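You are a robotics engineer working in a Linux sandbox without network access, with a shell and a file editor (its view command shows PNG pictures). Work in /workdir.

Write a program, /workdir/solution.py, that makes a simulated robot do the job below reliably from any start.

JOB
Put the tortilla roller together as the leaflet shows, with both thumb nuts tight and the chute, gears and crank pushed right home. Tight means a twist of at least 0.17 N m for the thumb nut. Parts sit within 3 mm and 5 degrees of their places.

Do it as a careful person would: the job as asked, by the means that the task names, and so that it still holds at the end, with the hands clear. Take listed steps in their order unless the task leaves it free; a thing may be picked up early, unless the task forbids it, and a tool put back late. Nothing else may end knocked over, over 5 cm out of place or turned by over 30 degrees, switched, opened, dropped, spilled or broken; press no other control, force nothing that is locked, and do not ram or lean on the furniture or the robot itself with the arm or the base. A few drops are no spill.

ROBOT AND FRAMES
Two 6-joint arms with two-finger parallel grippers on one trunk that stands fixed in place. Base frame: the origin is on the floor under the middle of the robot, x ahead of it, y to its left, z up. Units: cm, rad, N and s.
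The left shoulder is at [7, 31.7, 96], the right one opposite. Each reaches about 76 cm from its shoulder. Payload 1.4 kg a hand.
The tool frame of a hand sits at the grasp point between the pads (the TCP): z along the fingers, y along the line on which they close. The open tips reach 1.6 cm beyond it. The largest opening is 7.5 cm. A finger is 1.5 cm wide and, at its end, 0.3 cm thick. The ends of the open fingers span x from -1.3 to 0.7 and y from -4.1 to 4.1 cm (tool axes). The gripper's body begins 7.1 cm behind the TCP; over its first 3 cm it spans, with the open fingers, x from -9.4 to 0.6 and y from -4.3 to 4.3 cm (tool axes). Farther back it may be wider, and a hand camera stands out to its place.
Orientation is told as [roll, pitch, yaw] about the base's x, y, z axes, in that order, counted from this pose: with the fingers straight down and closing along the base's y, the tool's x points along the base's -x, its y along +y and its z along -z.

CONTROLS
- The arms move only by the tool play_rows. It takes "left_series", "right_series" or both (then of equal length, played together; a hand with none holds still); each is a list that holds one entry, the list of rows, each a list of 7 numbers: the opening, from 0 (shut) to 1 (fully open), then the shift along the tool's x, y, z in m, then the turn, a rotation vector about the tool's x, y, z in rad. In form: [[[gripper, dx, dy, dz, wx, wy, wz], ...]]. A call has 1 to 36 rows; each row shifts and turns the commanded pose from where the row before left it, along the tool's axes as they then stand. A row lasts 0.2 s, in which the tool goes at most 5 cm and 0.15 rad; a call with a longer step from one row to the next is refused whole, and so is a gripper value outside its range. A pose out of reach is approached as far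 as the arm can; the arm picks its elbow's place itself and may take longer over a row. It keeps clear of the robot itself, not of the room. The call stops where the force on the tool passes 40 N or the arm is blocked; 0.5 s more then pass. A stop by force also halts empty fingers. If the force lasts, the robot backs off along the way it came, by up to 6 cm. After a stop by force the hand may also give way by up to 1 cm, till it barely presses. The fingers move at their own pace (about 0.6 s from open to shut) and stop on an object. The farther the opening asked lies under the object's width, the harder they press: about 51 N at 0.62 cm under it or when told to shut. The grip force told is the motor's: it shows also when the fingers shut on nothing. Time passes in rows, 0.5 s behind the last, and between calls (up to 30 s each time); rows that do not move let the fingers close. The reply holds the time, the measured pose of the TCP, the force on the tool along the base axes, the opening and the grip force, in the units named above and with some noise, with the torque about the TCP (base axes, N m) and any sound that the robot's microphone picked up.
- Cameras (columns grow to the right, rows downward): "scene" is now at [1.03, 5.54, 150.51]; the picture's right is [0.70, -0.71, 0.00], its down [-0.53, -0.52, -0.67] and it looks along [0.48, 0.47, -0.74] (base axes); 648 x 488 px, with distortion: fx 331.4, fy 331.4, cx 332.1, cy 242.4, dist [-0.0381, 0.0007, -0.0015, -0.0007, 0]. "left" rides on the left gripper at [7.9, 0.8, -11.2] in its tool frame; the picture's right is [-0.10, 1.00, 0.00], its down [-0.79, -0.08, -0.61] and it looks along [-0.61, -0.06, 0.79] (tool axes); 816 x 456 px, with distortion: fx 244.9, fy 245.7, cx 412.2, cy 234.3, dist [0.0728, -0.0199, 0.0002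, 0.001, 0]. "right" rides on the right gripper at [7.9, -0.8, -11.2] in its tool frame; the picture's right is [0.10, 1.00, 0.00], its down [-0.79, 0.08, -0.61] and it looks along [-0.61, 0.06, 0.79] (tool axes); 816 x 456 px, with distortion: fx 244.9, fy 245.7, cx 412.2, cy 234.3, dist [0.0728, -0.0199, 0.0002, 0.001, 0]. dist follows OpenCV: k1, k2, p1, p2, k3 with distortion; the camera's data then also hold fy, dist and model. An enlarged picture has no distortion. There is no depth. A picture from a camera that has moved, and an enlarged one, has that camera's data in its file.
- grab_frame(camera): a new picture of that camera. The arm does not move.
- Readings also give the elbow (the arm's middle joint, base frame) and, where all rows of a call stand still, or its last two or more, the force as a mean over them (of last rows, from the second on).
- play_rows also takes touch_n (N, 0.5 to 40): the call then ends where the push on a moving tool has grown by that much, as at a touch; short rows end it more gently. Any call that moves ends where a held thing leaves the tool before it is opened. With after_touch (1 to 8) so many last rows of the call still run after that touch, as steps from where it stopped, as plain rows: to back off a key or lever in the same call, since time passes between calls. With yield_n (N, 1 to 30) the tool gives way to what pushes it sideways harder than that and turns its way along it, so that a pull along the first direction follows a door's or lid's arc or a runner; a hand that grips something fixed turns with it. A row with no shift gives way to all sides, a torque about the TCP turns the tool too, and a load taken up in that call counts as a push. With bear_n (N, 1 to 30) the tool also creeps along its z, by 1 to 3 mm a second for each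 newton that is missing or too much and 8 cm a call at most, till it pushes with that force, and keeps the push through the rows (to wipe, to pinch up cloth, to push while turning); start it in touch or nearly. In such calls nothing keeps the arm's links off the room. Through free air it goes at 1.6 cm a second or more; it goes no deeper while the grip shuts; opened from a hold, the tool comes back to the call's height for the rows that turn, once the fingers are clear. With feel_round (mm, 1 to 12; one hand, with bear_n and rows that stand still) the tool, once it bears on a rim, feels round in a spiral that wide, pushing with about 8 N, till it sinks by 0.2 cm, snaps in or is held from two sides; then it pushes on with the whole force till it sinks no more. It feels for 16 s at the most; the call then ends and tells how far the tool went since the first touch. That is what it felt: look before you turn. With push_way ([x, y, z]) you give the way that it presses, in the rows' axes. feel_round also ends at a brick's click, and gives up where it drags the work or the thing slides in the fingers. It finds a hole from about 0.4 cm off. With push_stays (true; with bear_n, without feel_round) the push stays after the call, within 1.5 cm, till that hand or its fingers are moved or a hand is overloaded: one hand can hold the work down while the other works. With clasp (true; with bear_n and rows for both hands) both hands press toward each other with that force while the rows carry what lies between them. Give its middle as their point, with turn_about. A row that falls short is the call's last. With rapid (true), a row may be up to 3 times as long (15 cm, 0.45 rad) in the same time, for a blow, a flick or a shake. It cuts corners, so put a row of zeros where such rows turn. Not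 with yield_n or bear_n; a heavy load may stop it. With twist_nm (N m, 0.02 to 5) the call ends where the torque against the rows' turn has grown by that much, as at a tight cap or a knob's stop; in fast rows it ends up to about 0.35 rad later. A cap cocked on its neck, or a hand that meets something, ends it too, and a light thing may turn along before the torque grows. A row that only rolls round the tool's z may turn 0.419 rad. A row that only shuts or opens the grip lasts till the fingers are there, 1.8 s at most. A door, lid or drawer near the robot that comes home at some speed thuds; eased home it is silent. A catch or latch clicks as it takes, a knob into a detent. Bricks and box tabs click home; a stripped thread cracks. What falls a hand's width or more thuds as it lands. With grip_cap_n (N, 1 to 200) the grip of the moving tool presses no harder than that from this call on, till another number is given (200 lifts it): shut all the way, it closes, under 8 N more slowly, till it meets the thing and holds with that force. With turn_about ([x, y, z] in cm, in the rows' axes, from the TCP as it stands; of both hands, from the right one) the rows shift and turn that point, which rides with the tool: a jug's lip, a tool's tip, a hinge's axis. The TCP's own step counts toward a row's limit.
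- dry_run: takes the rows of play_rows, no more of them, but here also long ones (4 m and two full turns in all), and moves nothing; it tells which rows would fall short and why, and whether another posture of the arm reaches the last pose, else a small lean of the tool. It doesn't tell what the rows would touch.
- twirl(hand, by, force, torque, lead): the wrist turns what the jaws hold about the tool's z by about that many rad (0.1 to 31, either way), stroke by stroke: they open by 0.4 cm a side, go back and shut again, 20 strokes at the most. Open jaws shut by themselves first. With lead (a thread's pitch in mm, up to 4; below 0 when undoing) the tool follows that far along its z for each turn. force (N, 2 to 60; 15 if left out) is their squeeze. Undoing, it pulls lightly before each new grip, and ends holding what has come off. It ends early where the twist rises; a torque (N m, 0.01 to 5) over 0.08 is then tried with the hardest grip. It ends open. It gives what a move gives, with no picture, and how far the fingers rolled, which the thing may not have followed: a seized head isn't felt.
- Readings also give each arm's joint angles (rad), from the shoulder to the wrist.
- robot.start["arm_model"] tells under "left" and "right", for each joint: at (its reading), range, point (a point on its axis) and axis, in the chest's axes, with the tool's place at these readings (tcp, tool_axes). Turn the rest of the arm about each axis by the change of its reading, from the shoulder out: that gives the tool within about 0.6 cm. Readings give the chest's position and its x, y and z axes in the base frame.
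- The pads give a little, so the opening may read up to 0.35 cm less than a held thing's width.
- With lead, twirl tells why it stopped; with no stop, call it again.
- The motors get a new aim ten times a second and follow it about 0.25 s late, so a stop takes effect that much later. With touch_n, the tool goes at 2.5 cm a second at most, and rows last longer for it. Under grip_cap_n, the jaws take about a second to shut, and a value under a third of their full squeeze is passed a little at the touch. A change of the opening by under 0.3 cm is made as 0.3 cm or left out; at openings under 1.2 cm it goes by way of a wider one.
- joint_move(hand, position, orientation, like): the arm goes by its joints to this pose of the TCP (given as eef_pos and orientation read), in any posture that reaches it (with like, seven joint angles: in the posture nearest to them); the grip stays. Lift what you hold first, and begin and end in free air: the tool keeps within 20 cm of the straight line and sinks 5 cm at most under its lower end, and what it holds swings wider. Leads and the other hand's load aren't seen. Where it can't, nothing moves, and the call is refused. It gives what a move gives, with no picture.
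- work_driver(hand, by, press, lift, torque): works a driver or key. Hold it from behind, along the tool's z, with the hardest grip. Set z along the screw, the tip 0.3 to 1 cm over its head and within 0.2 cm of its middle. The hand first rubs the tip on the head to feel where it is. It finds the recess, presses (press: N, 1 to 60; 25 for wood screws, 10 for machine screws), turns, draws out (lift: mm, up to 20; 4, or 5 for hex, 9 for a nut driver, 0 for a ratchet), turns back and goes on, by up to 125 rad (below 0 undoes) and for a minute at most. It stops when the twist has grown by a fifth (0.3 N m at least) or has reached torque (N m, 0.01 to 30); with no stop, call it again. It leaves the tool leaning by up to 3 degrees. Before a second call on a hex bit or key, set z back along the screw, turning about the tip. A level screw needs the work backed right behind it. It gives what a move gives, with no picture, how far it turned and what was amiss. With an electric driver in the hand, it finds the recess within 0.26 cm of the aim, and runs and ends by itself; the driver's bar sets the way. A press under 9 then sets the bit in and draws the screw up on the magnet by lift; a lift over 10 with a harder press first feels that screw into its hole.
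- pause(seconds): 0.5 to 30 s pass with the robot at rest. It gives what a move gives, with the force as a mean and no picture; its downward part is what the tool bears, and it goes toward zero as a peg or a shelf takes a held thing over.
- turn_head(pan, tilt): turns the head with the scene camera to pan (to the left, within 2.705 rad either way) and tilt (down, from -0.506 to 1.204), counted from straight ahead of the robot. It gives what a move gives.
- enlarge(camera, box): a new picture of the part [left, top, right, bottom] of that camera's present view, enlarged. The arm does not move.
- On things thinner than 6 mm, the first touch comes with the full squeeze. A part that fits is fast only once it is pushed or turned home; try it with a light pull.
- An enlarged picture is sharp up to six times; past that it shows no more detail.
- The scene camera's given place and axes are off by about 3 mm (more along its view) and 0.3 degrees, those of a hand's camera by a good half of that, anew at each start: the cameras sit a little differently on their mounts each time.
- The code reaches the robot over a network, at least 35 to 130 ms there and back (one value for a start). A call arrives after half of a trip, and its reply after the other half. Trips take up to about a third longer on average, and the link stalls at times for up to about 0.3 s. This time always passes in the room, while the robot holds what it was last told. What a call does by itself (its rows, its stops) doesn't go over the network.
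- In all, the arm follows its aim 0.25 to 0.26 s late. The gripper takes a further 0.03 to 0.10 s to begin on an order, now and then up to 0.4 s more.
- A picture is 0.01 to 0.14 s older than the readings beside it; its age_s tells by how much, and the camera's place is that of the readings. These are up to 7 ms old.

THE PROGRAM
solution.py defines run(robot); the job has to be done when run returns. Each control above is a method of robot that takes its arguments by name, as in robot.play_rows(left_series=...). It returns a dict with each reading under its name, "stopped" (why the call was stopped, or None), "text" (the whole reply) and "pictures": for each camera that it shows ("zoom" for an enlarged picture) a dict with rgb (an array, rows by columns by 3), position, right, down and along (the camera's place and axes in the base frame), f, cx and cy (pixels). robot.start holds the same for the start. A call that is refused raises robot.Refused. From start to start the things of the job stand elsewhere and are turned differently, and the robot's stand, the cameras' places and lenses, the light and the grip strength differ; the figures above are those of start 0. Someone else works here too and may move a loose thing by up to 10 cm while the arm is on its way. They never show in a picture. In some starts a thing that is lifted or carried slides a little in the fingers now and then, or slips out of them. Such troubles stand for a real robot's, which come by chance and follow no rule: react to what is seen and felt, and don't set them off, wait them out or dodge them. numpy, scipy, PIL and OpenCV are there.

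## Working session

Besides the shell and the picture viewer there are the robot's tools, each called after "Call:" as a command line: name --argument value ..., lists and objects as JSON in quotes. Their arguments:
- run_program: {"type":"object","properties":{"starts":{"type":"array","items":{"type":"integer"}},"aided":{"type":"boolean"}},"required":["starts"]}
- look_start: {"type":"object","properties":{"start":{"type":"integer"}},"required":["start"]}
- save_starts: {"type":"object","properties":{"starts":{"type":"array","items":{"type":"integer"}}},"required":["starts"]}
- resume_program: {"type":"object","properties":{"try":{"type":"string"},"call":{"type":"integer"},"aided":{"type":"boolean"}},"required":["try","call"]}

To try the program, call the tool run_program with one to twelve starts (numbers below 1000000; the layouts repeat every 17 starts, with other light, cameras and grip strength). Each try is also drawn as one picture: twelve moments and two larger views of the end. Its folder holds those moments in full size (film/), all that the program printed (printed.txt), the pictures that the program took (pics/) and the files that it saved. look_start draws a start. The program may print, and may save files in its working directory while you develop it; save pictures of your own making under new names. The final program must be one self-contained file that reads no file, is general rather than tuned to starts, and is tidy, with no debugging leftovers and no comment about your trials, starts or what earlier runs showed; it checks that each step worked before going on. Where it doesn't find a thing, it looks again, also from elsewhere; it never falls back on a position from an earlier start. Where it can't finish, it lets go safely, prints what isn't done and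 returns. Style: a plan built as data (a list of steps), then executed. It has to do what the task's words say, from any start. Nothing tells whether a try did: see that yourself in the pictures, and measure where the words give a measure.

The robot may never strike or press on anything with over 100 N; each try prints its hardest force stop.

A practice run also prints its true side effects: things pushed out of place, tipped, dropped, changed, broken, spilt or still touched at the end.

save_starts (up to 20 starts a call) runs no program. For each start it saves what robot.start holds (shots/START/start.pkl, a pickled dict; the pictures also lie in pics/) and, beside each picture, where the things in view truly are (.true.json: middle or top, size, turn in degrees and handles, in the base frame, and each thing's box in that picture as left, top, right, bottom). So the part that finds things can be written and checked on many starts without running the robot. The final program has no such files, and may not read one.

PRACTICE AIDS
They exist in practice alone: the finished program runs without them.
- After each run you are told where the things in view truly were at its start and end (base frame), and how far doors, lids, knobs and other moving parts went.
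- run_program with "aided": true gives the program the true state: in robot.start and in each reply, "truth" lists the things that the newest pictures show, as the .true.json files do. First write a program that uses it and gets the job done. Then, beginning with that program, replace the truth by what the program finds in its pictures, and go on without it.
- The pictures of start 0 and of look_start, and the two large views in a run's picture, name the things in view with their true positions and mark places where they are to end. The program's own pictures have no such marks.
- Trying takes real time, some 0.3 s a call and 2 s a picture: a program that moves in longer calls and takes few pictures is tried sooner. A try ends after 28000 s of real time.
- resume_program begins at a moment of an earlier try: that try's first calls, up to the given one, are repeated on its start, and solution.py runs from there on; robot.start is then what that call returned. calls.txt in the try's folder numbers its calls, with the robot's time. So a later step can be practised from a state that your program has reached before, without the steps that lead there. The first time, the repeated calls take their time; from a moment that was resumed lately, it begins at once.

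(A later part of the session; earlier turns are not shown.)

```bash
cd /workdir; cat src/e_arm.py src/f_room.py
```

```text
# ---------------------------------------------------------------- the arms

SIDES = {'left': 1, 'right': -1}
WIDEST = 7.5
UPPER_ARM, FOREARM, FOREARM_BEND, WRIST_LINK = 26.405, 25.22, 0.2397, 7.4
WRIST_TO_TCP = np.array([4.44, 0, 16.62])
JOINT_AXES = (2, 1, 1, 1, 0, 2)
JOINT_STEPS = ((2, 0, 0), (0, 0, UPPER_ARM), (-FOREARM * np.sin(FOREARM_BEND), 0, FOREARM * np.cos(FOREARM_BEND)),
               (0, 0, WRIST_LINK), (0, 0, 0), WRIST_TO_TCP)
LOWEST = np.array([-2.5, -1.536, FOREARM_BEND + 0.2, -1.536, -1.536, -2.059])
HIGHEST = np.array([2.5, 2.059, 3.054, 1.536, 1.536, 2.059])
JOINT_LEVERS = np.array([45, 45, 35, 22, 17, 12])
LINK_BALLS = ([(2, (0, 0, 0), 5.5), (3, (0, 0, 0), 5.2), (4, (0, 0, 0), 4.0), (4, (-5.5, 0, 0), 4.6)]
              + [(2, np.multiply(JOINT_STEPS[2], share), 4.8) for share in (0.25, 0.5, 0.75)])
LINK_RADII = np.array([ball[2] for ball in LINK_BALLS])


def links(side, angles):
    """The poses of the six links and of the tool, for a stack of joint angles."""
    angles = np.asarray(angles, float)
    M, poses = shift(6, 30 * side, 96), []
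    for k, axis in enumerate(JOINT_AXES):
        a, b = (axis + 1) % 3, (axis + 2) % 3
        joint = np.tile(np.eye(4), angles.shape[:-1] + (1, 1))
        joint[..., a, a] = joint[..., b, b] = np.cos(angles[..., k])
        joint[..., b, a], joint[..., a, b] = np.sin(angles[..., k]), -np.sin(angles[..., k])
        poses.append(M @ joint)
        M = poses[-1] @ shift(*JOINT_STEPS[k])
    return poses + [M]


def angles_for(side, poses):
    """The joint angles for a stack of tool poses; out of reach, the elbow comes out straight."""
    R = poses[..., :3, :3]
    wrist = poses[..., :3, 3] - R @ WRIST_TO_TCP - [6, 30 * side, 96]
    swing = np.arctan2(wrist[..., 1], wrist[..., 0])
    cos, sin = np.cos(swing)[..., None], np.sin(swing)[..., None]
    outward, across = cos * R[..., 0, :] + sin * R[..., 1, :], cos * R[..., 1, :] - sin * R[..., 0, :]
    pitch = np.arctan2(outward[..., 2], R[..., 2, 2]) % (2 * np.pi)
    reach = np.hypot(wrist[..., 0], wrist[..., 1]) - 2 - WRIST_LINK * np.sin(pitch)
    height = wrist[..., 2] - WRIST_LINK * np.cos(pitch)
    fold = np.arccos(np.clip((reach ** 2 + height ** 2 - UPPER_ARM ** 2 - FOREARM ** 2) / (2 * UPPER_ARM * FOREARM), -1, 1))
    shoulder = np.arctan2(reach, height) - np.arctan2(FOREARM * np.sin(fold), UPPER_ARM + FOREARM * np.cos(fold))
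    return np.stack([swing, shoulder, fold + FOREARM_BEND, pitch - shoulder - fold - FOREARM_BEND,
                     np.arcsin(np.clip(-across[..., 2], -1, 1)), np.arctan2(across[..., 0], across[..., 1])], -1)


def eased(count):
    """Shares of a way, from its first step to its end, that start and stop gently."""
    pace = np.minimum(np.minimum(np.arange(1, count + 1), np.arange(count, 0, -1)), 3)
    return np.cumsum(pace) / pace.sum()


def zoom_box(view, points, least):
    pixels = view.project(points)
    low, high = np.clip(pixels.min(0), 0, view.size), np.clip(pixels.max(0), 0, view.size)
    half = view.size / 2 * np.clip(((high - low) / view.size).max(), least, 1)
    middle = np.clip((low + high) / 2, half, view.size - half)
    return [int(round(v)) for v in (*(middle - half), *(middle + half))]


class Link:
    """The robot's controls, and its newest readings."""

    def __init__(self, robot):
        self.robot, self.readings = robot, dict(robot.start)

    def call(self, control, **arguments):
        reply = getattr(self.robot, control)(**arguments)
        self.readings.update(reply)
        return reply


class Arm:
    """One arm, steered by where its hand truly is. The errors of its readings are learnt from its camera's views
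    of the frame: those of its stand, of its joints' zeros, their sag, and their play, which moving renews."""

    STAND, ZEROS, SAG, PLAY, WOBBLE = slice(0, 6), slice(6, 12), slice(12, 14), slice(14, 20), slice(20, 26)
    SIZES = np.array([0.3, 0.3, 0.2, 0.003, 0.003, 0.005, 0.015, 0.035, 0.035, 0.035, 0.035, 0.05, 0.008, 0.008]
                     + [0.0015, 0.003, 0.003, 0.004, 0.006, 0.008] + [0.03] * 3 + [0.001] * 3)
    BACKLASH = 0.0021
    TRAIL = np.array([0.001, 0.0028, 0.0035, 0.004, 0.0036, 0.003])

    def __init__(self, link, name):
        self.link, self.name, self.side = link, name, SIDES[name]
        self.errors, self.spread = np.zeros(len(self.SIZES)), np.diag(self.SIZES ** 2)
        self.lens = View(link.robot.start['pictures'][name])
        self.mount = inverse(self.reading) @ self.lens.pose
        self.asked, self.lag, self.ways = self.opening, 0.0, np.zeros(6)
        self.home = self.angles

    def told(self, what):
        return self.link.readings[f'{self.name}_{what}']

    @property
    def reading(self):
        return rigid(Rotation.from_euler('xyz', self.told('orientation')).as_matrix() * [-1, 1, -1], self.told('eef_pos'))

    @property
    def opening(self):
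        return self.told('opening')

    @property
    def force(self):
        return np.array(self.told('wrist_force'), float)

    @property
    def pose(self):
        return self.true_pose(self.reading, self.errors)

    @property
    def angles(self):
        return angles_for(self.side, self.pose)

    def true_pose(self, reading, errors):
        angles = angles_for(self.side, reading)
        upper, lower = np.sin(angles[1]), np.sin(angles[1] + angles[2] - FOREARM_BEND)
        angles = angles + errors[self.ZEROS] + errors[self.PLAY]
        angles[:3] += [self.lag, *errors[self.SAG] * [upper + lower - 1.5, lower - 1]]
        return nudge(errors[self.STAND], (50, 0, TABLE)) @ links(self.side, angles)[-1] @ nudge(errors[self.WOBBLE])

    def reading_for(self, pose):
        reading = pose
        for _ in range(4):
            reading = reading @ inverse(self.true_pose(reading, self.errors)) @ pose
        return reading

    def slack(self, angles):
        """How far the joints stay from their limits."""
        read = angles - self.errors[self.ZEROS]
        return np.minimum(read - LOWEST, HIGHEST - read).min(-1)

    def balls(self, angles, opening):
        """Centres and radii of the balls that fill the hand and the forearm, for a stack of joint angles."""
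        poses = links(self.side, angles)
        hand = HAND[:, :3] + np.multiply.outer(np.multiply.outer(opening, HAND[:, 4] / 2), Y)
        hand = hand @ np.swapaxes(poses[-1][..., :3, :3], -1, -2) + poses[-1][..., None, :3, 3]
        rest = np.stack([poses[k][..., :3, :] @ np.append(point, 1) for k, point, _ in LINK_BALLS], -2)
        return np.concatenate([hand, rest], -2), np.concatenate([HAND[:, 3], LINK_RADII])

    def silhouette(self, angles, opening):
        """The same balls with those of the upper arm, for one set of joint angles."""
        centres, radii = self.balls(angles, opening)
        upper_arm = np.linspace(*(M[:3, 3] for M in links(self.side, angles)[1:3]), 6)
        return np.vstack([centres, upper_arm]), np.append(radii, np.full(6, 5.0))

    def solids(self):
        centres, radii = self.balls(self.angles, self.opening)
        hand = [box((-9.5, -6.5, -15), (0.7, 6.5, FINGER_END), self.pose), box((0, -2.5, -14.5), (10.5, 2.5, -10), self.pose)]
        return hand + [rod(r, -r, r, at=shift(*c)) for c, r in zip(centres[len(HAND):], radii[len(HAND):])]

    # ---- seeing

    def look(self, points, least=0.17):
        camera = self.pose @ self.mount
        self.lens.pose = camera
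        picture = self.link.call('enlarge', camera=self.name, box=zoom_box(self.lens, points, least))['pictures']['zoom']
        return View(picture, camera, [(hand_shape(self.opening), self.pose)])

    def check_mount(self):
        """Finds how the camera sits, from the fingers that it sees."""
        fingers = hand_shape(self.opening, with_body=False)
        view = self.look(moved(self.pose, corners((-3, -5.5, -5), (1, 5.5, 3))))
        view.pose, view.blocked_by = self.mount, []
        fit = Fit(fingers, np.eye(4), [view], leeway(np.eye(4), 0.18, 0.003))
        if fit.match > 0.4:
            self.mount = inverse(fit.pose) @ self.mount

    def camera_rates(self, errors, pivot):
        """How the camera's pose changes, as a twist about the pivot, with each error."""
        reading = self.reading
        back = inverse(self.true_pose(reading, errors))
        changes = [self.true_pose(reading, errors + step) @ back for step in np.diag(self.SIZES) * 0.01]
        return np.array([np.concatenate([moved(M, pivot) - pivot, turn_of(M)]) for M in changes]).T / (self.SIZES * 0.01)

    def doubt(self, pivot):
        rates = self.camera_rates(self.errors, pivot)
        return np.linalg.cholesky(rates @ self.spread @ rates.T)

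    def learn(self, pose, spread, pivot):
        """Takes in a measured pose of the tool, whose own errors are twists about the pivot."""
        errors = self.errors
        for _ in range(3):
            rates = self.camera_rates(errors, pivot)
            M = pose @ inverse(self.true_pose(self.reading, errors))
            miss = np.concatenate([moved(M, pivot) - pivot, turn_of(M)]) + rates @ (errors - self.errors)
            gain = self.spread @ rates.T @ np.linalg.inv(rates @ self.spread @ rates.T + spread)
            errors = self.errors + gain @ miss
        self.errors, self.spread = errors, self.spread - gain @ rates @ self.spread
        self.spread = (self.spread + self.spread.T) / 2

    def forget(self, travel):
        keep = np.ones(len(self.SIZES))
        keep[self.PLAY] = np.exp(-travel / 0.3 - travel.max() / 1.5)
        keep[self.WOBBLE] = 0.7 * np.exp(-travel.max() / 0.1)
        self.errors = self.errors * keep
        self.spread = self.spread * np.outer(keep, keep) + np.diag((1 - keep ** 2) * self.SIZES ** 2)

    # ---- moving

    def play(self, poses, openings=None, **options):
        """Plays one row for each of these true poses, leading each joint by as much as it trails.
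        Returns why it stopped early, if it did."""
        openings = [self.asked] * len(poses) if openings is None else openings
        angles = angles_for(self.side, np.array([self.pose, *poses]))
        self.forget(np.abs(np.diff(angles, axis=0)).sum(0))
        targets, rows, first_ways = [self.reading], [], self.ways
        for pose, step in zip(poses, np.diff(angles, axis=0)):
            self.ways = np.sign(step) + (self.ways - np.sign(step)) * np.exp(-np.abs(step) / 0.005)
            if abs(step[0]) > 0.0008:
                self.lag = -self.BACKLASH * np.sign(step[0])
            aim = angles_for(self.side, self.reading_for(pose))
            targets.append(links(self.side, aim + self.TRAIL * (self.ways - first_ways))[-1])
        for start, end, opening in zip(targets, targets[1:], openings):
            step = inverse(start) @ end
            count = int(max(norm(step[:3, 3]) / 4.9, norm(turn_of(step)) / 0.147)) + 1
            for k in range(count):
                part = inverse(between(start, end, k / count)) @ between(start, end, (k + 1) / count)
                rows.append([float(np.clip(opening / WIDEST, 0, 1)), *map(float, part[:3, 3] / 100), *map(float, turn_of(part))])
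        for first in range(0, len(rows), 36):
            self.asked = rows[first:first + 36][-1][0] * WIDEST
            stopped = self.link.call('play_rows', **{self.name + '_series': [rows[first:first + 36]]}, **options)['stopped']
            if stopped:
                return stopped
        overshoot = angles_for(self.side, self.reading)[0] - aim[0]
        if overshoot * self.lag > 0:
            self.lag = np.clip(self.lag - overshoot / 2, -self.BACKLASH, self.BACKLASH)
        return None

    def line(self, start, end, pace):
        twist = gap(start, end)
        count = int(np.ceil(max(norm(twist[:3]) / pace, norm(twist[3:]) / min(pace / 15, 0.12), 0.1)))
        return [between(start, end, share) for share in eased(count + 2 * (count > 2))]

    def glide(self, target, pace=1.0, **options):
        """Goes straight to the target, by `pace` cm a row."""
        return self.play(self.line(self.pose, target, pace), **options)

    def home_in(self, target, within=0.07, tries=3, **options):
        """Goes to the target and makes up for what the joints' friction holds back."""
        for _ in range(tries):
            miss = gap(self.pose, target)
            if norm(miss[:3]) < within and norm(miss[3:]) < within / 6:
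                break
            stopped = self.glide(target, **options)
            if stopped:
                return stopped
        return None

    def follow(self, corners_, pace=3.5):
        """Goes through these joint angles."""
        fine = np.concatenate([np.linspace(a, b, 40) for a, b in zip(corners_, corners_[1:])])
        tools = links(self.side, fine)[-1]
        shifts = np.linalg.norm(np.diff(tools[:, :3, 3], axis=0), axis=1) / pace
        turns = np.linalg.norm(np.diff(tools[:, :3, :3], axis=0), axis=(1, 2)) / np.sqrt(2) / 0.13
        marks = np.append(0, np.cumsum(np.maximum(shifts, turns) + 1e-9))
        steps = eased(int(marks[-1]) + 3) * marks[-1]
        return self.play(links(self.side, np.stack([np.interp(steps, marks, column) for column in fine.T], 1))[-1])

    def bear(self, way, force, rows=6, **options):
        """Creeps along the way till the tool pushes with this force."""
        step = np.diff(angles_for(self.side, np.array([self.pose, shift(*way) @ self.pose])), axis=0)[0]
        self.forget(np.abs(step))
        self.ways, self.lag = np.tanh(step / 0.005), -self.BACKLASH * np.tanh(step[0] / 0.005)
        return self.link.call('play_rows', **{self.name + '_series': [[[self.asked / WIDEST] + [0.0] * 6] * rows]}, bear_n=force,
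                              push_way=[float(v) for v in way @ self.pose[:3, :3]], **options)['stopped']

    def grip(self, opening, **options):
        self.asked = float(np.clip(opening, 0, WIDEST))
        rows = [[self.asked / WIDEST] + [0.0] * 6] * 2
        self.link.call('play_rows', **{self.name + '_series': [rows]}, **options)


class Head:
    """The scene camera, turned toward the work."""

    def __init__(self, link):
        self.link, self.correction = link, np.eye(4)
        self.lens = View(link.robot.start['pictures']['scene'])

    def face(self, point):
        way = point - self.lens.pose[:3, 3]
        self.link.call('turn_head', pan=float(np.arctan2(way[1], way[0])), tilt=float(min(np.arctan2(-way[2], norm(way[:2])), 1.2)))
        self.lens, self.correction = View(self.link.call('grab_frame', camera='scene')['pictures']['scene']), np.eye(4)

    def correct(self, motion):
        self.correction, self.lens.pose = motion @ self.correction, motion @ self.lens.pose

    def look(self, points, least=0.17):
        picture = self.link.call('enlarge', camera='scene', box=zoom_box(self.lens, points, least))['pictures']['zoom']
        return View(picture, self.correction @ camera_pose(picture))


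# ---------------------------------------------------------------- the room, and ways through it

class Trouble(Exception):
    """Something went otherwise than planned."""


class Part:
    def __init__(self, kind, pose=None):
        self.kind, self.pose, self.slot = kind, pose, None
        self.tumbled, self.missed_at = False, []

    @property
    def solids(self):
        return placed(self.kind.solids, self.pose)

    @property
    def centre(self):
        return moved(self.pose, self.kind.middle)

    def corners(self, border=0.0):
        return moved(self.pose, corners(self.kind.shape.low - border, self.kind.shape.high + border))


ROBOT_SOLIDS = [box((-20, -41, 0), (16, 41, 89)), rod(8, 89, 160, (-1, 0))]
WORKTOP = [box((-60, -26, -5), (60, 60, -0.3)), box((-80, -80, -74), (-49, 60, 120)), box((54, -60, -74), (90, 60, 18))]
BACKDROP = [box((-32, 0, 0), (32, 20, 32), shift(0, 14, 0) @ turn(X, -20 * DEG))]


class Room:
    """Where the frame, the parts and the arms are; `hands` are the arms that are ready for work."""

    def __init__(self, link):
        self.link, self.head, self.arms = link, Head(link), [Arm(link, name) for name in SIDES]
        self.frame, self.board, self.leaflet = None, Part(BOARD), Part(LEAFLET)
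        self.parts = [self.leaflet, self.board, *map(Part, (CHUTE, HOPPER, PLAIN, FORMING, CRANK, BAR, BAR, GEAR, GEAR, NUT, NUT))]
        self.hands, self.carry, self.done = [], None, set()

    def part_in(self, slot):
        return next((part for part in self.parts if part.slot == slot.name), None)

    def ground(self, point):
        on_board = self.board.pose is not None and (np.abs(moved(inverse(self.board.pose), point))[:2] < BOARD.shape.high[:2]).all()
        return TABLE + BOARD_TOP * on_board

    def obstacles(self, arm, without=(), more=()):
        solids = ROBOT_SOLIDS + list(more)
        if self.frame is not None:
            solids = solids + placed(WORKTOP + FRAME_SOLIDS + BACKDROP * (self.leaflet.pose is None), self.frame)
        solids = solids + [solid for part in self.parts if part.pose is not None and part not in without for solid in part.solids]
        return Obstacles(solids + [solid for other in self.arms if arm not in (None, other) for solid in other.solids()])

    def sights(self, without=()):
        return [(part.kind.shape, part.pose) for part in self.parts if part.pose is not None and part not in without]

    def arm_balls(self):
        balls = [arm.silhouette(arm.angles, arm.opening) for arm in self.arms]
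        return np.vstack([centres for centres, _ in balls]), np.concatenate([radii for _, radii in balls]) + 0.25

    def scene(self, points, without=(), least=0.17):
        """A scene picture of these points that knows what stands in the way."""
        view = self.head.look(points, least)
        view.blocked_by, view.balls = self.sights(without), self.arm_balls()
        return view


def clearance(arm, angles, opening, obstacles, load=None, far=2.0):
    """The least gap between the obstacles and the arm with its load (points in the tool's axes), for a stack of angles."""
    centres, radii = arm.balls(angles, opening)
    least = np.minimum(*((obstacles.distance(centres[..., some, :], far + radii[some].max()) - radii[some]).min(-1)
                         for some in (radii < 1.4, radii >= 1.4)))
    if load is not None:
        tools = links(arm.side, angles)[-1]
        points = load @ np.swapaxes(tools[..., :3, :3], -1, -2) + tools[..., None, :3, 3]
        least = np.minimum(least, obstacles.distance(points, far).min(-1))
    return least


def raised(arm, angles, up, back):
    """Joint angles with the hand higher and nearer, and leaning forward as far as the wrist needs it."""
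    outward = np.array([np.cos(angles[0]), np.sin(angles[0]), 0])
    pose = shift(*(up * Z - back * outward)) @ links(arm.side, angles)[-1]
    options = angles_for(arm.side, np.array([turn(np.cross(outward, Z), lean, pose[:3, 3]) @ pose for lean in np.arange(12) * 0.08]))
    return list(options[arm.slack(options) > 0.04][:1])


def route(arm, start, end, opening, obstacles, load=None, gap_wanted=1.8):
    """A short list of joint angles from start to end with free straight ways between them, or None."""
    ends = np.array([start, end])
    room_at_ends = np.minimum(clearance(arm, ends, opening, obstacles, load), gap_wanted)
    centres_at_ends = arm.balls(ends, opening)[0]

    def free(a, b):
        angles = np.linspace(a, b, int(norm((b - a) * JOINT_LEVERS) / 1.2) + 3)
        away = np.linalg.norm(arm.balls(angles, opening)[0][:, None, 0] - centres_at_ends[:, 0], axis=2)
        needed = np.minimum((room_at_ends - 0.1 - 0.3 * np.abs(room_at_ends) + 0.15 * away).min(1), gap_wanted)
        return (clearance(arm, angles, opening, obstacles, load) >= needed).all()

    nodes = [start, end]
    for angles in (start, end, (start + end) / 2):
        for up, back in ((2, 0), (5, 0), (9, 0), (14, 0), (20, 4), (2, 5), (8, 7), (14, 12), (24, 15)):
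            nodes += raised(arm, angles, up, back)
    chance = np.random.default_rng(0)
    for _ in range(3):
        nodes = nodes[:2] + [q for q in nodes[2:] if arm.slack(q) > 0.04 and free(q, q)]
        lengths = np.linalg.norm((np.array(nodes)[:, None] - np.array(nodes)) * JOINT_LEVERS, axis=2) + 3
        proven = np.zeros(lengths.shape, bool)
        for _ in range(150):
            before = dijkstra(lengths, indices=1, return_predecessors=True)[1]
            if before[0] < 0:
                break
            way = [0]
            while way[-1] != 1:
                way.append(before[way[-1]])
            for a, b in zip(way, way[1:]):
                if not proven[a, b] and not free(nodes[a], nodes[b]):
                    lengths[a, b] = lengths[b, a] = np.inf
                    break
                proven[a, b] = proven[b, a] = True
            else:
                return [nodes[k] for k in way]
        nodes += [q + chance.normal(size=6) * [0.25, 0.2, 0.25, 0.3, 0.4, 0.6] for q in nodes[:30]]
    return None
```

```bash
cd /workdir; cat src/g_plan.py src/z_main.py
```

```text
# ---------------------------------------------------------------- choosing an arm and a hold

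HOVER, REACH_IN, LET_GO = 4.0, 1.2, 0.7
DETOUR = 7
DOWNWARD = np.diag([-1.0, 1, -1])
RESTING_SPOTS = [(x, y) for x in range(-36, 37, 6) for y in (-19, -15, -9, -2, 5)]


class Entry:
    """A way to put a part in or down: its poses from where it hovers to where it is let go, and its price."""

    def __init__(self, poses, cost=0.0, final=True):
        self.poses, self.cost, self.final = np.array(poses), cost, final


class Hold:
    """An arm's grip on a part; `same` is the turn, one that leaves the part as it is, for which the grip is told."""

    def __init__(self, arm, kind, same, which, cost):
        self.arm, self.same, self.cost = arm, kind.alike[same], cost
        self.grip, self.width, self.firm = kind.grips[which], kind.widths[which], kind.costs[which] < SLIGHT


def strain(arm, tools):
    """Joint angles for tool poses (moments last), and a price that rises near the joints' limits."""
    angles = angles_for(arm.side, tools)
    slack = arm.slack(angles).min(-1)
    return angles, np.where((slack > 0.05) & (tools[..., -1, 2, 2] < 0.1), 0.12 / np.maximum(slack, 0.05), np.inf)


def squeeze(gaps):
    return np.where(gaps > 0.04, 0.25 / (np.maximum(gaps, 0) + 0.12), np.inf)


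def pick_costs(room, arm, part, pose, wanted=slice(None), roughly=False):
    """The price of each of the kind's grips (columns) on the part at this pose, for each of its like turns (rows)."""
    kind = part.kind
    tools = (pose @ kind.alike)[:, None] @ kind.grips[wanted]
    if roughly:
        return strain(arm, tools[:, :, None])[1] + kind.costs[wanted]
    angles, costs = strain(arm, np.stack([tools, tools @ shift(z=-1.5), tools @ shift(z=-HOVER), shift(z=1.5) @ tools], 2))
    reached = np.isfinite(costs)
    if reached.any():
        floor = box((-15, -15, -2), (15, 15, 0), shift(*pose[:2, 3], moved(pose, kind.skin)[:, 2].min()))
        openings = np.broadcast_to(kind.widths[wanted], costs.shape)[reached, None] + REACH_IN
        obstacles = room.obstacles(None, [part], placed(kind.solids, pose) + [floor])
        costs[reached] += squeeze(clearance(arm, angles[reached][:, :3], openings, obstacles).min(1))
    return costs + kind.costs[wanted]


def entry_costs(room, arm, part, entry, turns, grips_, widths, roughly=False):
    """The price of the entry for each grip (columns), with the part turned in each of these ways (rows)."""
    tools = np.moveaxis((entry.poses[:, None] @ turns)[:, :, None] @ grips_, 0, 2)
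    leaving = tools[:, :, -1:] @ np.array([shift(z=z) for z in (0, -1.5, -3)])
    angles, costs = strain(arm, np.concatenate([tools, leaving], 2))
    openings = np.broadcast_to(widths[:, None] + LET_GO * (np.arange(angles.shape[2]) >= len(entry.poses)), angles.shape[:3])
    if np.isfinite(costs).any() and not roughly:
        obstacles = room.obstacles(None, [part])
        for moments, weight in ((slice(-3, -2), 1), (slice(None), 0.5)):
            left = np.isfinite(costs)
            if left.any():
                costs[left] += weight * squeeze(clearance(arm, angles[left][:, moments], openings[left][:, moments], obstacles).min(1))
    return costs + entry.cost


class Planner:
    """Finds the cheapest way to bring a part to one of its entries: at once, or by way of a free place on the table."""

    def __init__(self, room, part, entries):
        self.room, self.part, self.kind, self.entries = room, part, part.kind, entries
        self.endings = {}
        self.firm = np.flatnonzero(self.kind.costs < SLIGHT)

    def ending(self, arm):
        """What the cheapest entry costs with each grip."""
        if arm not in self.endings:
            kind, costs = self.kind, np.full(len(self.kind.grips), np.inf)
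            costs[self.firm] = np.min([entry_costs(self.room, arm, self.part, entry, kind.alike, kind.grips[self.firm], kind.widths[self.firm])
                                       for entry in self.entries], axis=(0, 1))
            self.endings[arm] = costs
        return self.endings[arm]

    def onward(self, pose, roughly):
        """What it costs to bring the part in from this pose; if no grip does that, to bring it on at all."""
        costs = []
        for arm in self.room.arms:
            endings = np.minimum(self.ending(arm), 2 * DETOUR)[self.firm]
            costs.append((pick_costs(self.room, arm, self.part, pose, self.firm, roughly) + endings).min())
        return min(costs)

    def gaps(self, poses):
        """How far the part stays from all that stands on the table, at these poses."""
        points = self.kind.skin[::2] @ np.swapaxes(poses[..., :3, :3], -1, -2) + poses[..., None, :3, 3]
        points[..., 2] = np.maximum(points[..., 2], TABLE + 0.9)
        edge = moved(inverse(self.room.frame), points)[..., 1] - TABLE_LOW[1]
        return np.minimum(self.room.obstacles(None, [self.part]).distance(points, 1.2), edge).min(-1)

    def resting_places(self):
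        """Entries that set the part down somewhere free."""
        rests = self.kind.rests[1:2] if self.kind is GEAR else self.kind.rests[:2 if self.kind is CRANK else 1]
        yaws = [0] if self.kind is NUT else np.arange(0, 90, 30) if self.kind is GEAR else np.arange(0, 360, 30)
        poses = np.array([self.room.frame @ shift(x, y) @ turn(Z, yaw * DEG) @ rest for x, y in RESTING_SPOTS for yaw in yaws for rest in rests])
        return [Entry([shift(z=3) @ pose, pose], 0, False) for pose in poses[self.gaps(poses) > 1.1]]

    def shifts(self, pose):
        """Entries that move the part a little way, barely lifted."""
        centre, lift, steps = moved(pose, self.kind.middle), shift(z=0.5), np.arange(-15, 16, 3)
        drop = TABLE - moved(pose, self.kind.skin)[:, 2].min()
        ends = [shift(x, y, drop) @ turn(Z, yaw * DEG, centre) @ pose for x in steps for y in steps for yaw in (-40, -20, 0, 20, 40)]
        ends = np.array(ends)[self.gaps(np.array(ends)) > 0.8]
        ways = np.array([[lift @ between(pose, shift(z=max(-drop, 0)) @ end, share) for share in np.linspace(0, 1, 7)] + [end] for end in ends])
        ways = ways[self.gaps(ways[:, :-1]).min(1) > min(0.5, self.gaps(lift @ pose) - 0.1)] if len(ways) else ways
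        return [Entry(way, 0.1 * norm(gap(pose, way[-1]) * [1, 1, 1, 10, 10, 10]), False) for way in ways]

    def best_detour(self, arm, entries, turns, grips_, widths, costs):
        """The cheapest of these entries for grips with these prices, counting what follows: (price, entry, turn, grip)."""
        rough = [(entry_costs(self.room, arm, self.part, entry, turns, grips_, widths, True) + costs).min() for entry in entries]
        rough = [price + self.onward(entry.poses[-1], True) if np.isfinite(price) else price for price, entry in zip(rough, entries)]
        best = (np.inf, None, None, None)
        for k in np.argsort(rough)[:120]:
            if rough[k] + 2.5 >= best[0]:
                break
            prices = entry_costs(self.room, arm, self.part, entries[k], turns, grips_, widths) + costs
            if np.isfinite(prices.min()) and (price := prices.min() + self.onward(entries[k].poses[-1], False)) < best[0]:
                best = (price, entries[k], *np.unravel_index(prices.argmin(), prices.shape))
        return best

    def hold(self, arms, near=None):
        """The cheapest hold on the lying part, or None; with `near`, one that is turned much like this tool pose."""
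        kind, pose, picks, holds = self.kind, self.part.pose, {}, []
        for arm in arms:
            picks[arm] = costs = pick_costs(self.room, arm, self.part, pose)
            if near is not None:
                costs += 8 * np.linalg.norm(((pose @ kind.alike)[:, None] @ kind.grips - near)[..., :3, :3], axis=(2, 3))
            if np.isfinite(costs).any():
                costs = costs + self.ending(arm)
                holds.append(Hold(arm, kind, *np.unravel_index(costs.argmin(), costs.shape), costs.min()))
        for firm, arm in itertools.product((True, False), arms):
            costs = np.where((kind.costs < SLIGHT) == firm, picks[arm], np.inf)
            if costs.min() + DETOUR + 4 >= min((hold.cost for hold in holds), default=np.inf):
                continue
            some = np.argsort(costs, axis=None)[:min(np.isfinite(costs).sum(), 60)]
            same, which = np.unravel_index(some, costs.shape)
            entries, turns = (self.resting_places(), kind.alike) if firm else (self.shifts(pose), np.eye(4)[None])
            price, _, _, k = self.best_detour(arm, entries, turns, kind.alike[same] @ kind.grips[which], kind.widths[which], costs.flat[some])
            if k is not None:
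                holds.append(Hold(arm, kind, same[k], which[k], price + DETOUR))
        return min((hold for hold in holds if np.isfinite(hold.cost)), key=lambda hold: hold.cost, default=None)

    def entry(self, carry, rest_first=False):
        """The cheapest entry for the part as it truly lies in the hand, or None."""
        grip, width, turns = inverse(carry.held)[None], np.array([carry.width]), self.kind.alike
        price, entry, same = np.inf, None, None
        if carry.firm and not rest_first:
            prices = np.array([entry_costs(self.room, carry.arm, self.part, one, turns, grip, width)[:, 0] for one in self.entries])
            k, same = np.unravel_index(prices.argmin(), prices.shape)
            price, entry = prices.min(), self.entries[k]
        if price > DETOUR + 4:
            entries, some = (self.resting_places(), turns) if carry.firm else (self.shifts(carry.lay), np.eye(4)[None])
            detour = self.best_detour(carry.arm, entries, some, grip, width, 0)
            if detour[0] + DETOUR < price:
                price, entry, same, turns = detour[0], detour[1], detour[2], some
        return Entry(entry.poses @ turns[same], entry.cost, entry.final) if np.isfinite(price) else None


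def viewpoints(room, arm, target, distances, gap_wanted):
    """Joint angles from which the hand's camera sees the target just past the fingers, and where the camera then is."""
    bearing = np.arctan2(target[1] - 30 * arm.side, target[0] - 6)
    turns = np.array([(bearing + swing, -lean, roll) for swing in np.arange(-3, 4) * 0.4 for lean in np.arange(0, 1.5, 0.2)
                      for roll in np.arange(-4, 5) * 0.4])
    axes = Rotation.from_euler('ZYZ', turns).as_matrix() @ DOWNWARD
    tools = np.tile(np.eye(4), (len(distances), len(axes), 1, 1))
    tools[..., :3, :3] = axes
    for k, distance in enumerate(distances):
        tools[k, :, :3, 3] = target - axes @ (arm.mount[:3, 3] + distance * np.array([-0.33, 0, 0.944]))
    angles = angles_for(arm.side, tools.reshape(-1, 4, 4))
    angles = angles[arm.slack(angles) > 0.15]
    angles = angles[clearance(arm, angles, WIDEST, room.obstacles(arm), far=gap_wanted + 1) > gap_wanted] if len(angles) else angles
    return angles, (links(arm.side, angles)[-1] @ arm.mount)[:, :3, 3]


# ---------------------------------------------------------------- the plan
# A slot gives a part's place in the machine's axes, the way out of it, how far out the part may sit once it is
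# let go, the ways in, how to seat the part, and the roller whose square end it goes on.

Slot = collections.namedtuple('Slot', 'name kind place out loose entries seat shaft', defaults=[None])
Step = collections.namedtuple('Step', 'title action slot', defaults=[None])

BASE = Slot('base', CHUTE, (0, -1.1, BASE_TOP), -Y, 6.6, chute_entries, seat_chute)
REAR = Slot('rear', PLAIN, (0, AXLE_Y, AXLE_HEIGHT), Z, 0.4, roller_entries, seat_roller)
FRONT = Slot('front', FORMING, (0, -AXLE_Y, AXLE_HEIGHT), Z, 0.4, roller_entries, seat_roller)
LEFT_WALL = Slot('left wall', BAR, (-STUD_X, 0, 10.3), Z, 0.4, bar_entries, seat_firmly)
RIGHT_WALL = Slot('right wall', BAR, (STUD_X, 0, 10.3), Z, 0.4, bar_entries, seat_firmly)
LEFT_STUD = Slot('left stud', NUT, (-STUD_X, 0, 12.3), Z, 1.1, nut_entries, seat_nut)
RIGHT_STUD = Slot('right stud', NUT, (STUD_X, 0, 12.3), Z, 1.1, nut_entries, seat_nut)
REAR_SQUARE = Slot('rear square', GEAR, (-9.4, AXLE_Y, AXLE_HEIGHT), -X, 1.7, gear_entries, seat_firmly, REAR)
FRONT_SQUARE = Slot('front square', GEAR, (-9.4, -AXLE_Y, AXLE_HEIGHT), -X, 1.7, gear_entries, seat_firmly, FRONT)
RIGHT_SQUARE = Slot('right square', CRANK, (8.7, -AXLE_Y, AXLE_HEIGHT), X, 1.9, crank_entries, seat_firmly, FRONT)
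RODS = Slot('rods', HOPPER, (0, 0, 9.3), Z, 0.3, hopper_entries, seat_firmly)

PLAN = [
    Step('find the frame', locate_frame),
    Step('find the parts', survey),
    Step('learn where the hands truly are', calibrate_arms),
    Step('set the chute on the base', put_in, BASE),
    Step('push the chute home', push_home, BASE),
    Step('lay the plain roller in the rear slots', put_in, REAR),
    Step('lay the forming roller in the front slots', put_in, FRONT),
    Step('put a bearing bar on the left wall', put_in, LEFT_WALL),
    Step('put a bearing bar on the right wall', put_in, RIGHT_WALL),
    Step('start a thumb nut on the left stud', put_in, LEFT_STUD),
    Step('tighten the left thumb nut', tighten, LEFT_STUD),
    Step('start a thumb nut on the right stud', put_in, RIGHT_STUD),
    Step('tighten the right thumb nut', tighten, RIGHT_STUD),
    Step('put a gear on the plain roller', put_in, REAR_SQUARE),
    Step('push the rear gear home', push_home, REAR_SQUARE),
    Step('put a gear on the forming roller', put_in, FRONT_SQUARE),
    Step('push the front gear home', push_home, FRONT_SQUARE),
    Step('put the crank on the forming roller', put_in, RIGHT_SQUARE),
    Step('push the crank home', push_home, RIGHT_SQUARE),
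    Step('set the hopper on the rods', put_in, RODS),
]
MOST_SETBACKS = 4


def free_the_hands(room):
    """Sets down whatever is still held, and parks the arms."""
    carry = room.carry
    if carry is not None:
        try:
            carry.inspect(slip=0.3)
            entry = Planner(room, carry.part, []).entry(carry, rest_first=True)
            if entry is not None:
                put_down(carry, entry)
        except Trouble:
            carry.part.tumbled = True
        if room.carry is not None:
            carry.let_go()
    park(room)


def is_done(room, step):
    return step.title in room.done and (step.slot is None or room.part_in(step.slot) is not None)


def attempt(room, step, after_setback):
    if after_setback and room.hands:
        free_the_hands(room)
        survey(room)
    if step.slot is None:
        step.action(room)
    else:
        room.done -= {other.title for other in PLAN[PLAN.index(step):] if other.slot is step.slot}
        step.action(room, step.slot)
    room.done.add(step.title)


def work(room, refused):
    setbacks, failed = collections.Counter(), False
    while step := next((step for step in PLAN if not is_done(room, step)), None):
        try:
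            attempt(room, step, failed)
            failed = False
        except (Trouble, refused) as trouble:
            print(f'Setback at "{step.title}": {trouble}.')
            setbacks[step.title] += 1
            failed = True
            if setbacks[step.title] > MOST_SETBACKS:
                return


def run(robot):
    room = Room(Link(robot))
    work(room, robot.Refused)
    try:
        free_the_hands(room)
    except (Trouble, robot.Refused) as trouble:
        print(f'The hands are not clear: {trouble}.')
    undone = [step.title for step in PLAN if not is_done(room, step)]
    print('Not done: ' + '; '.join(undone) + '.' if undone else 'The tortilla roller is put together.')
```

```bash
cd /workdir; cat src/i_hands.py
```

```text
# ---------------------------------------------------------------- handling parts

FRAME_BOX = corners((-9, -8, 3), (9, 8, 14))
FIT_FLOOR = np.diag(np.array([0.012] * 3 + [0.0006] * 3) ** 2)


def travel(room, arm, end, pace=3.5):
    """Takes the arm round everything to these joint angles, with the part that it holds."""
    carry = room.carry if room.carry and room.carry.arm is arm else None
    load = carry and moved(carry.held, carry.part.kind.skin)
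    way = route(arm, arm.angles, end, max(arm.opening, arm.asked), room.obstacles(arm, [carry and carry.part]), load)
    if way is None:
        raise Trouble(f'the {arm.name} arm finds no free way')
    stopped = arm.follow(way, pace)
    if stopped:
        raise Trouble(f'the {arm.name} arm was stopped: {stopped}')


def park(room, but=None):
    for arm in room.arms:
        if arm is not but and norm(arm.angles - arm.home) > 0.1:
            travel(room, arm, arm.home)


def go_to(room, arm, tool):
    park(room, arm)
    travel(room, arm, angles_for(arm.side, tool))


def sight(room, arm, points=None, without=(), more=()):
    """Looks at the frame, and so learns where the hand truly is. Returns the view, or None if the frame isn't made out."""
    view = arm.look(moved(room.frame, FRAME_BOX) if points is None else points)
    view.blocked_by += room.sights(without) + list(more)
    pivot = moved(room.frame, (0, 0, 8))
    fit = Fit(FRAME, room.frame, [view], 1.5 * arm.doubt(pivot), pivot=pivot, most=1200)
    if fit.match < 0.5 or fit.count < 120:
        return None
    arm.learn(room.frame @ inverse(fit.pose) @ arm.pose, fit.spread + FIT_FLOOR, pivot)
    view.pose, view.blocked_by = arm.pose @ arm.mount, [(hand_shape(arm.opening), arm.pose)]
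    return view


def close_up(room, arm, points, without):
    view = arm.look(points)
    view.blocked_by += room.sights([room.board, *without]) + [(FRAME, room.frame)]
    return view


def tools_at(point, azimuths, leans, rolls, contact):
    """Tool poses that put the contact (tool axes) on the point, leaning from straight down toward each azimuth."""
    turns = np.array([(azimuth, -lean, roll) for azimuth in azimuths for lean in leans for roll in rolls])
    tools = np.tile(np.eye(4), (len(turns), 1, 1))
    tools[:, :3, :3] = Rotation.from_euler('ZYZ', turns).as_matrix() @ DOWNWARD
    tools[:, :3, 3] = point - tools[:, :3, :3] @ contact
    return tools


def effort(arm, angles):
    return np.linalg.norm((angles - arm.angles) * JOINT_LEVERS, axis=1) / 60 + 0.1 / arm.slack(angles)


def calibrate(room, arm):
    """Shows the frame to the hand's camera in a few unlike postures; tells whether it was made out in enough of them."""
    arm.check_mount()
    tried, seen = [], 0
    for _ in range(8):
        options = viewpoints(room, arm, moved(room.frame, (0, 0, 7)), (28, 34) if seen else (32, 40), 4 if seen else 6)[0]
        if not len(options) or seen == 4:
            break
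        price = effort(arm, options)
        for angles in tried:
            price += 4 * np.exp(-np.linalg.norm((options - angles) * [2, 2, 2, 1.5, 1.5, 0.8], axis=1))
        travel(room, arm, options[np.argmin(price)])
        tried.append(arm.angles)
        seen += sight(room, arm) is not None
    return seen >= 3


def calibrate_arms(room):
    for arm in room.arms:
        park(room, arm)
        if arm not in room.hands and calibrate(room, arm):
            room.hands.append(arm)
    if not room.hands:
        raise Trouble('neither hand makes out the frame')


def look_from(room, target, price_of, distances=(18, 22), arms=None):
    """Takes a hand's camera to where it sees the target freely, from a direction with a low price. Returns the arm."""
    obstacles, offers = room.obstacles(None), []
    for arm in arms or room.hands:
        angles, eyes = viewpoints(room, arm, target, distances, 2.5)
        if len(angles):
            ways = (eyes - target) / np.linalg.norm(eyes - target, axis=1, keepdims=True)
            gaps = obstacles.distance(target + ways[:, None] * np.arange(3, 16.0)[:, None], 1.0).min(1)
            prices = effort(arm, angles) + price_of(ways) + 5 * (1 - np.maximum(gaps, 0))
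            offers.append((prices.min(), arm, angles[prices.argmin()]))
    if not offers:
        raise Trouble('no hand can look there')
    _, arm, angles = min(offers, key=lambda offer: offer[0])
    park(room, arm)
    arm.asked = WIDEST
    travel(room, arm, angles)
    return arm


def fit_lying(kind, pose, view, shifts, yaw, most=700):
    """Fits a part that lies on a level surface. A gear is fitted by its patch of colour first, then by its teeth."""
    def doubt(shifts, yaw):
        free = leeway(pose, shifts, (0.005, 0.005, yaw))
        return free if kind.axle is None else np.column_stack([free, np.append(np.zeros(3), pose[:3, :3] @ kind.axle * 0.05)])

    if kind is not GEAR:
        return Fit(kind.shape, pose, [view], doubt(shifts, yaw), most=most)
    if shifts[0] > 0.2:
        patches = view.stencil('gold', 0.7 * view.focal[0] / moved(inverse(view.pose), pose[:3, 3])[2])
        pose = Fit(GEAR_BLANK, pose, [patches], leeway(pose, shifts, (0.005, 0.005, yaw)), most=280).pose
    narrow = doubt(np.minimum(shifts, 0.15), min(yaw, 0.05))
    return max((Fit(kind.shape, pose @ turn(X, phase * TOOTH), [view], narrow, most=most) for phase in (-1 / 3, 0, 1 / 3)),
               key=lambda fit: fit.match)


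def end_match(kind, pose, view):
    """How well the two tips of a roller show where they would be with it lying this way round."""
    lengthwise, scores = unit(np.subtract(*view.project(moved(pose, (X, -X))))), []
    for spin in np.arange(12) * np.pi / 24:
        outline = Outline(kind.shape, pose @ turn(X, spin), view, 2500)
        x = outline.points[:, 0]
        tips = ((x < kind.shape.low[0] + 0.15) | (x > kind.shape.high[0] - 0.15)) & (np.abs(outline.across @ lengthwise) > 0.6)
        scores.append(outline.support()[tips].sum() / (tips.sum() + 3) if tips.any() else 0)
    return np.mean(np.sort(scores)[-4:])


def right_way_round(kind, pose, view, margin=0.0):
    other = turn(Z, np.pi, pose[:3, 3]) @ pose
    return other if end_match(kind, other, view) > end_match(kind, pose, view) + margin else pose


def refit(room, arm, part, shifts=(0.5, 0.5, 0.35), yaw=0.06):
    """Looks at a lying part from the hand and corrects its pose. Returns the view."""
    view = close_up(room, arm, part.corners(1.0 + shifts[0]), [part])
    fit = fit_lying(part.kind, part.pose, view, shifts, yaw)
    if fit.match < 0.65 or fit.weakest < 0.45:
        wider = fit_lying(part.kind, part.pose, view, (1.2, 1.2, 0.3), 0.15)
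        fit = wider if wider.match > fit.match + 0.05 else fit
    if fit.match < 0.5 or fit.weakest < 0.3 or fit.count < 60:
        part.missed_at.append(part.centre)
        raise Trouble(f'the {part.kind.name} is not where it was')
    part.pose = fit.pose
    return view


class Carry:
    """A part in a hand. `lay` is where it was picked up, `anchor` how it lay in the fingers since it last slid."""

    def __init__(self, room, part, hold):
        self.room, self.part, self.arm, self.width, self.firm = room, part, hold.arm, hold.width, hold.firm
        self.lay, self.match = part.pose @ hold.same, 0.7
        self.held = self.anchor = inverse(hold.grip)

    @property
    def pose(self):
        return self.arm.pose @ self.held

    def tool_for(self, pose):
        return pose @ inverse(self.held)

    def gripping(self):
        return self.width < 0.5 or self.width - 0.6 < self.arm.opening < self.width + 0.5

    def inspect(self, view=None, slip=0.12):
        """Finds how the part lies in the hand."""
        if not self.gripping():
            raise Trouble(f'the {self.part.kind.name} is not between the fingers')
        self.part.pose = self.pose
        view = view or self.arm.look(self.part.corners(1.0))
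        view.blocked_by = view.blocked_by[:1] + self.room.sights([self.part, self.room.board]) + [(FRAME, self.room.frame)]
        tool, best = self.arm.pose, None
        askew = 0.015 if self.firm else 0.1
        for scale in (1, 3, 8):
            doubt = leeway(tool, np.array([slip, 0.04, slip]) * scale, np.array([askew, 0.04, askew]) * scale, tool)
            fit = Fit(self.part.kind.shape, tool @ self.anchor, [view], doubt, pivot=moved(tool, (0, 0, 1)))
            if best is None or fit.match + fit.weakest > best.match + best.weakest + 0.08:
                best, slid = fit, scale > 1
            if best.match > self.match - 0.07 and best.weakest > 0.45:
                break
        if best.match < 0.45 or best.weakest < 0.25 or best.count < 40:
            raise Trouble(f'the {self.part.kind.name} has slipped')
        self.held, self.part.pose, self.match = inverse(tool) @ best.pose, best.pose, best.match
        if slid:
            self.anchor = self.held

    def bring(self, pose):
        travel(self.room, self.arm, angles_for(self.arm.side, self.tool_for(pose)), 2.5)

    def watch(self):
        """Looks at the part with the scene camera, and so learns where the hand is."""
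        view = self.room.scene(self.part.corners(1.0), [self.part])
        view.blocked_by.append((FRAME, self.room.frame))
        pivot = self.part.centre
        fit = Fit(self.part.kind.shape, self.pose, [view], 2 * self.arm.doubt(pivot), pivot=pivot)
        if fit.match < 0.55 or fit.count < 120:
            return False
        self.arm.learn(self.tool_for(fit.pose), fit.spread + 9 * FIT_FLOOR, pivot)
        return True

    def measure(self):
        """Finds the part's pose from what the cameras see of it and of the frame."""
        self.part.pose = self.pose
        points = np.vstack([self.part.corners(0.5), moved(self.room.frame, FRAME_BOX)])
        view = sight(self.room, self.arm, points, [self.part], [(self.part.kind.shape, self.pose)])
        self.inspect(view)
        known = (self.part.kind.size > 12 and self.watch()) or view is not None
        self.part.pose = self.pose
        return known

    def align(self, pose, within=0.08):
        for _ in range(4):
            known = self.measure()
            miss = gap(self.pose, pose)
            if known and norm(miss[:3]) < within and norm(miss[3:]) * max(self.part.kind.size, 6) < 3 * within:
                return
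            self.arm.home_in(self.tool_for(pose), within * 0.8)

    def lead(self, pose, touch=10):
        """Takes the part slowly to the pose, unless it meets something."""
        self.arm.glide(self.tool_for(pose), 0.4, touch_n=touch)

    def short_of(self, pose, way):
        return float((pose[:3, 3] - self.pose[:3, 3]) @ way)

    def press(self, way, force, **options):
        self.arm.bear(way, force, **options)
        self.arm.bear(way, 1, 4)

    def let_go(self):
        self.part.pose, self.room.carry = self.pose, None
        self.arm.grip(self.width + LET_GO)
        self.arm.glide(self.arm.pose @ shift(z=-3), 0.6)


def hover(room, planner):
    """Takes a hand over the lying part and makes sure of its place. Returns the hold to take."""
    part = planner.part
    for _ in range(3):
        hold, believed = planner.hold(room.hands), part.pose
        if hold is None:
            break
        arm, tool = hold.arm, believed @ hold.same @ hold.grip @ shift(z=-HOVER)
        wide = min(hold.width + 3, WIDEST)
        arm.asked = wide if clearance(arm, angles_for(arm.side, tool), wide, room.obstacles(None)) > 0.7 else hold.width + REACH_IN
        go_to(room, arm, tool)
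        if norm(part.centre - room.frame[:3, 3]) < 22:
            sight(room, arm)
        view = refit(room, arm, part)
        if part.kind in (PLAIN, FORMING):
            part.pose = right_way_round(part.kind, part.pose, view, 0.1)
        hold = planner.hold([arm], arm.pose)
        if hold is not None and norm(gap(tool, part.pose @ hold.same @ hold.grip @ shift(z=-HOVER)) * [1, 1, 1, 5, 5, 5]) < 2.5:
            return hold
    raise Trouble(f'no hand can take the {part.kind.name}')


def pick(room, planner):
    part, hold = planner.part, hover(room, planner)
    arm, grip = hold.arm, hold.same @ hold.grip
    arm.asked = hold.width + REACH_IN
    arm.glide(part.pose @ grip @ shift(z=-2))
    refit(room, arm, part, (0.15, 0.15, 0.15), 0.02)
    arm.home_in(part.pose @ grip @ shift(z=-1.5), 0.1, 1)
    arm.home_in(part.pose @ grip, 0.08, 2, pace=0.5)
    arm.grip(0)
    room.carry = carry = Carry(room, part, hold)
    arm.glide(shift(z=1.5 if hold.firm else 0.4) @ arm.pose, 0.5)
    carry.inspect(slip=0.2)
    carry.anchor, part.missed_at = carry.held, []
    return carry


def put_down(carry, entry):
    if carry.firm:
        carry.bring(entry.poses[0])
        carry.inspect()
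    for pose in entry.poses[1:]:
        carry.arm.glide(carry.tool_for(pose), 0.6)
    carry.let_go()
    carry.part.pose = shift(z=TABLE - moved(entry.poses[-1], carry.part.kind.skin)[:, 2].min()) @ entry.poses[-1]
```

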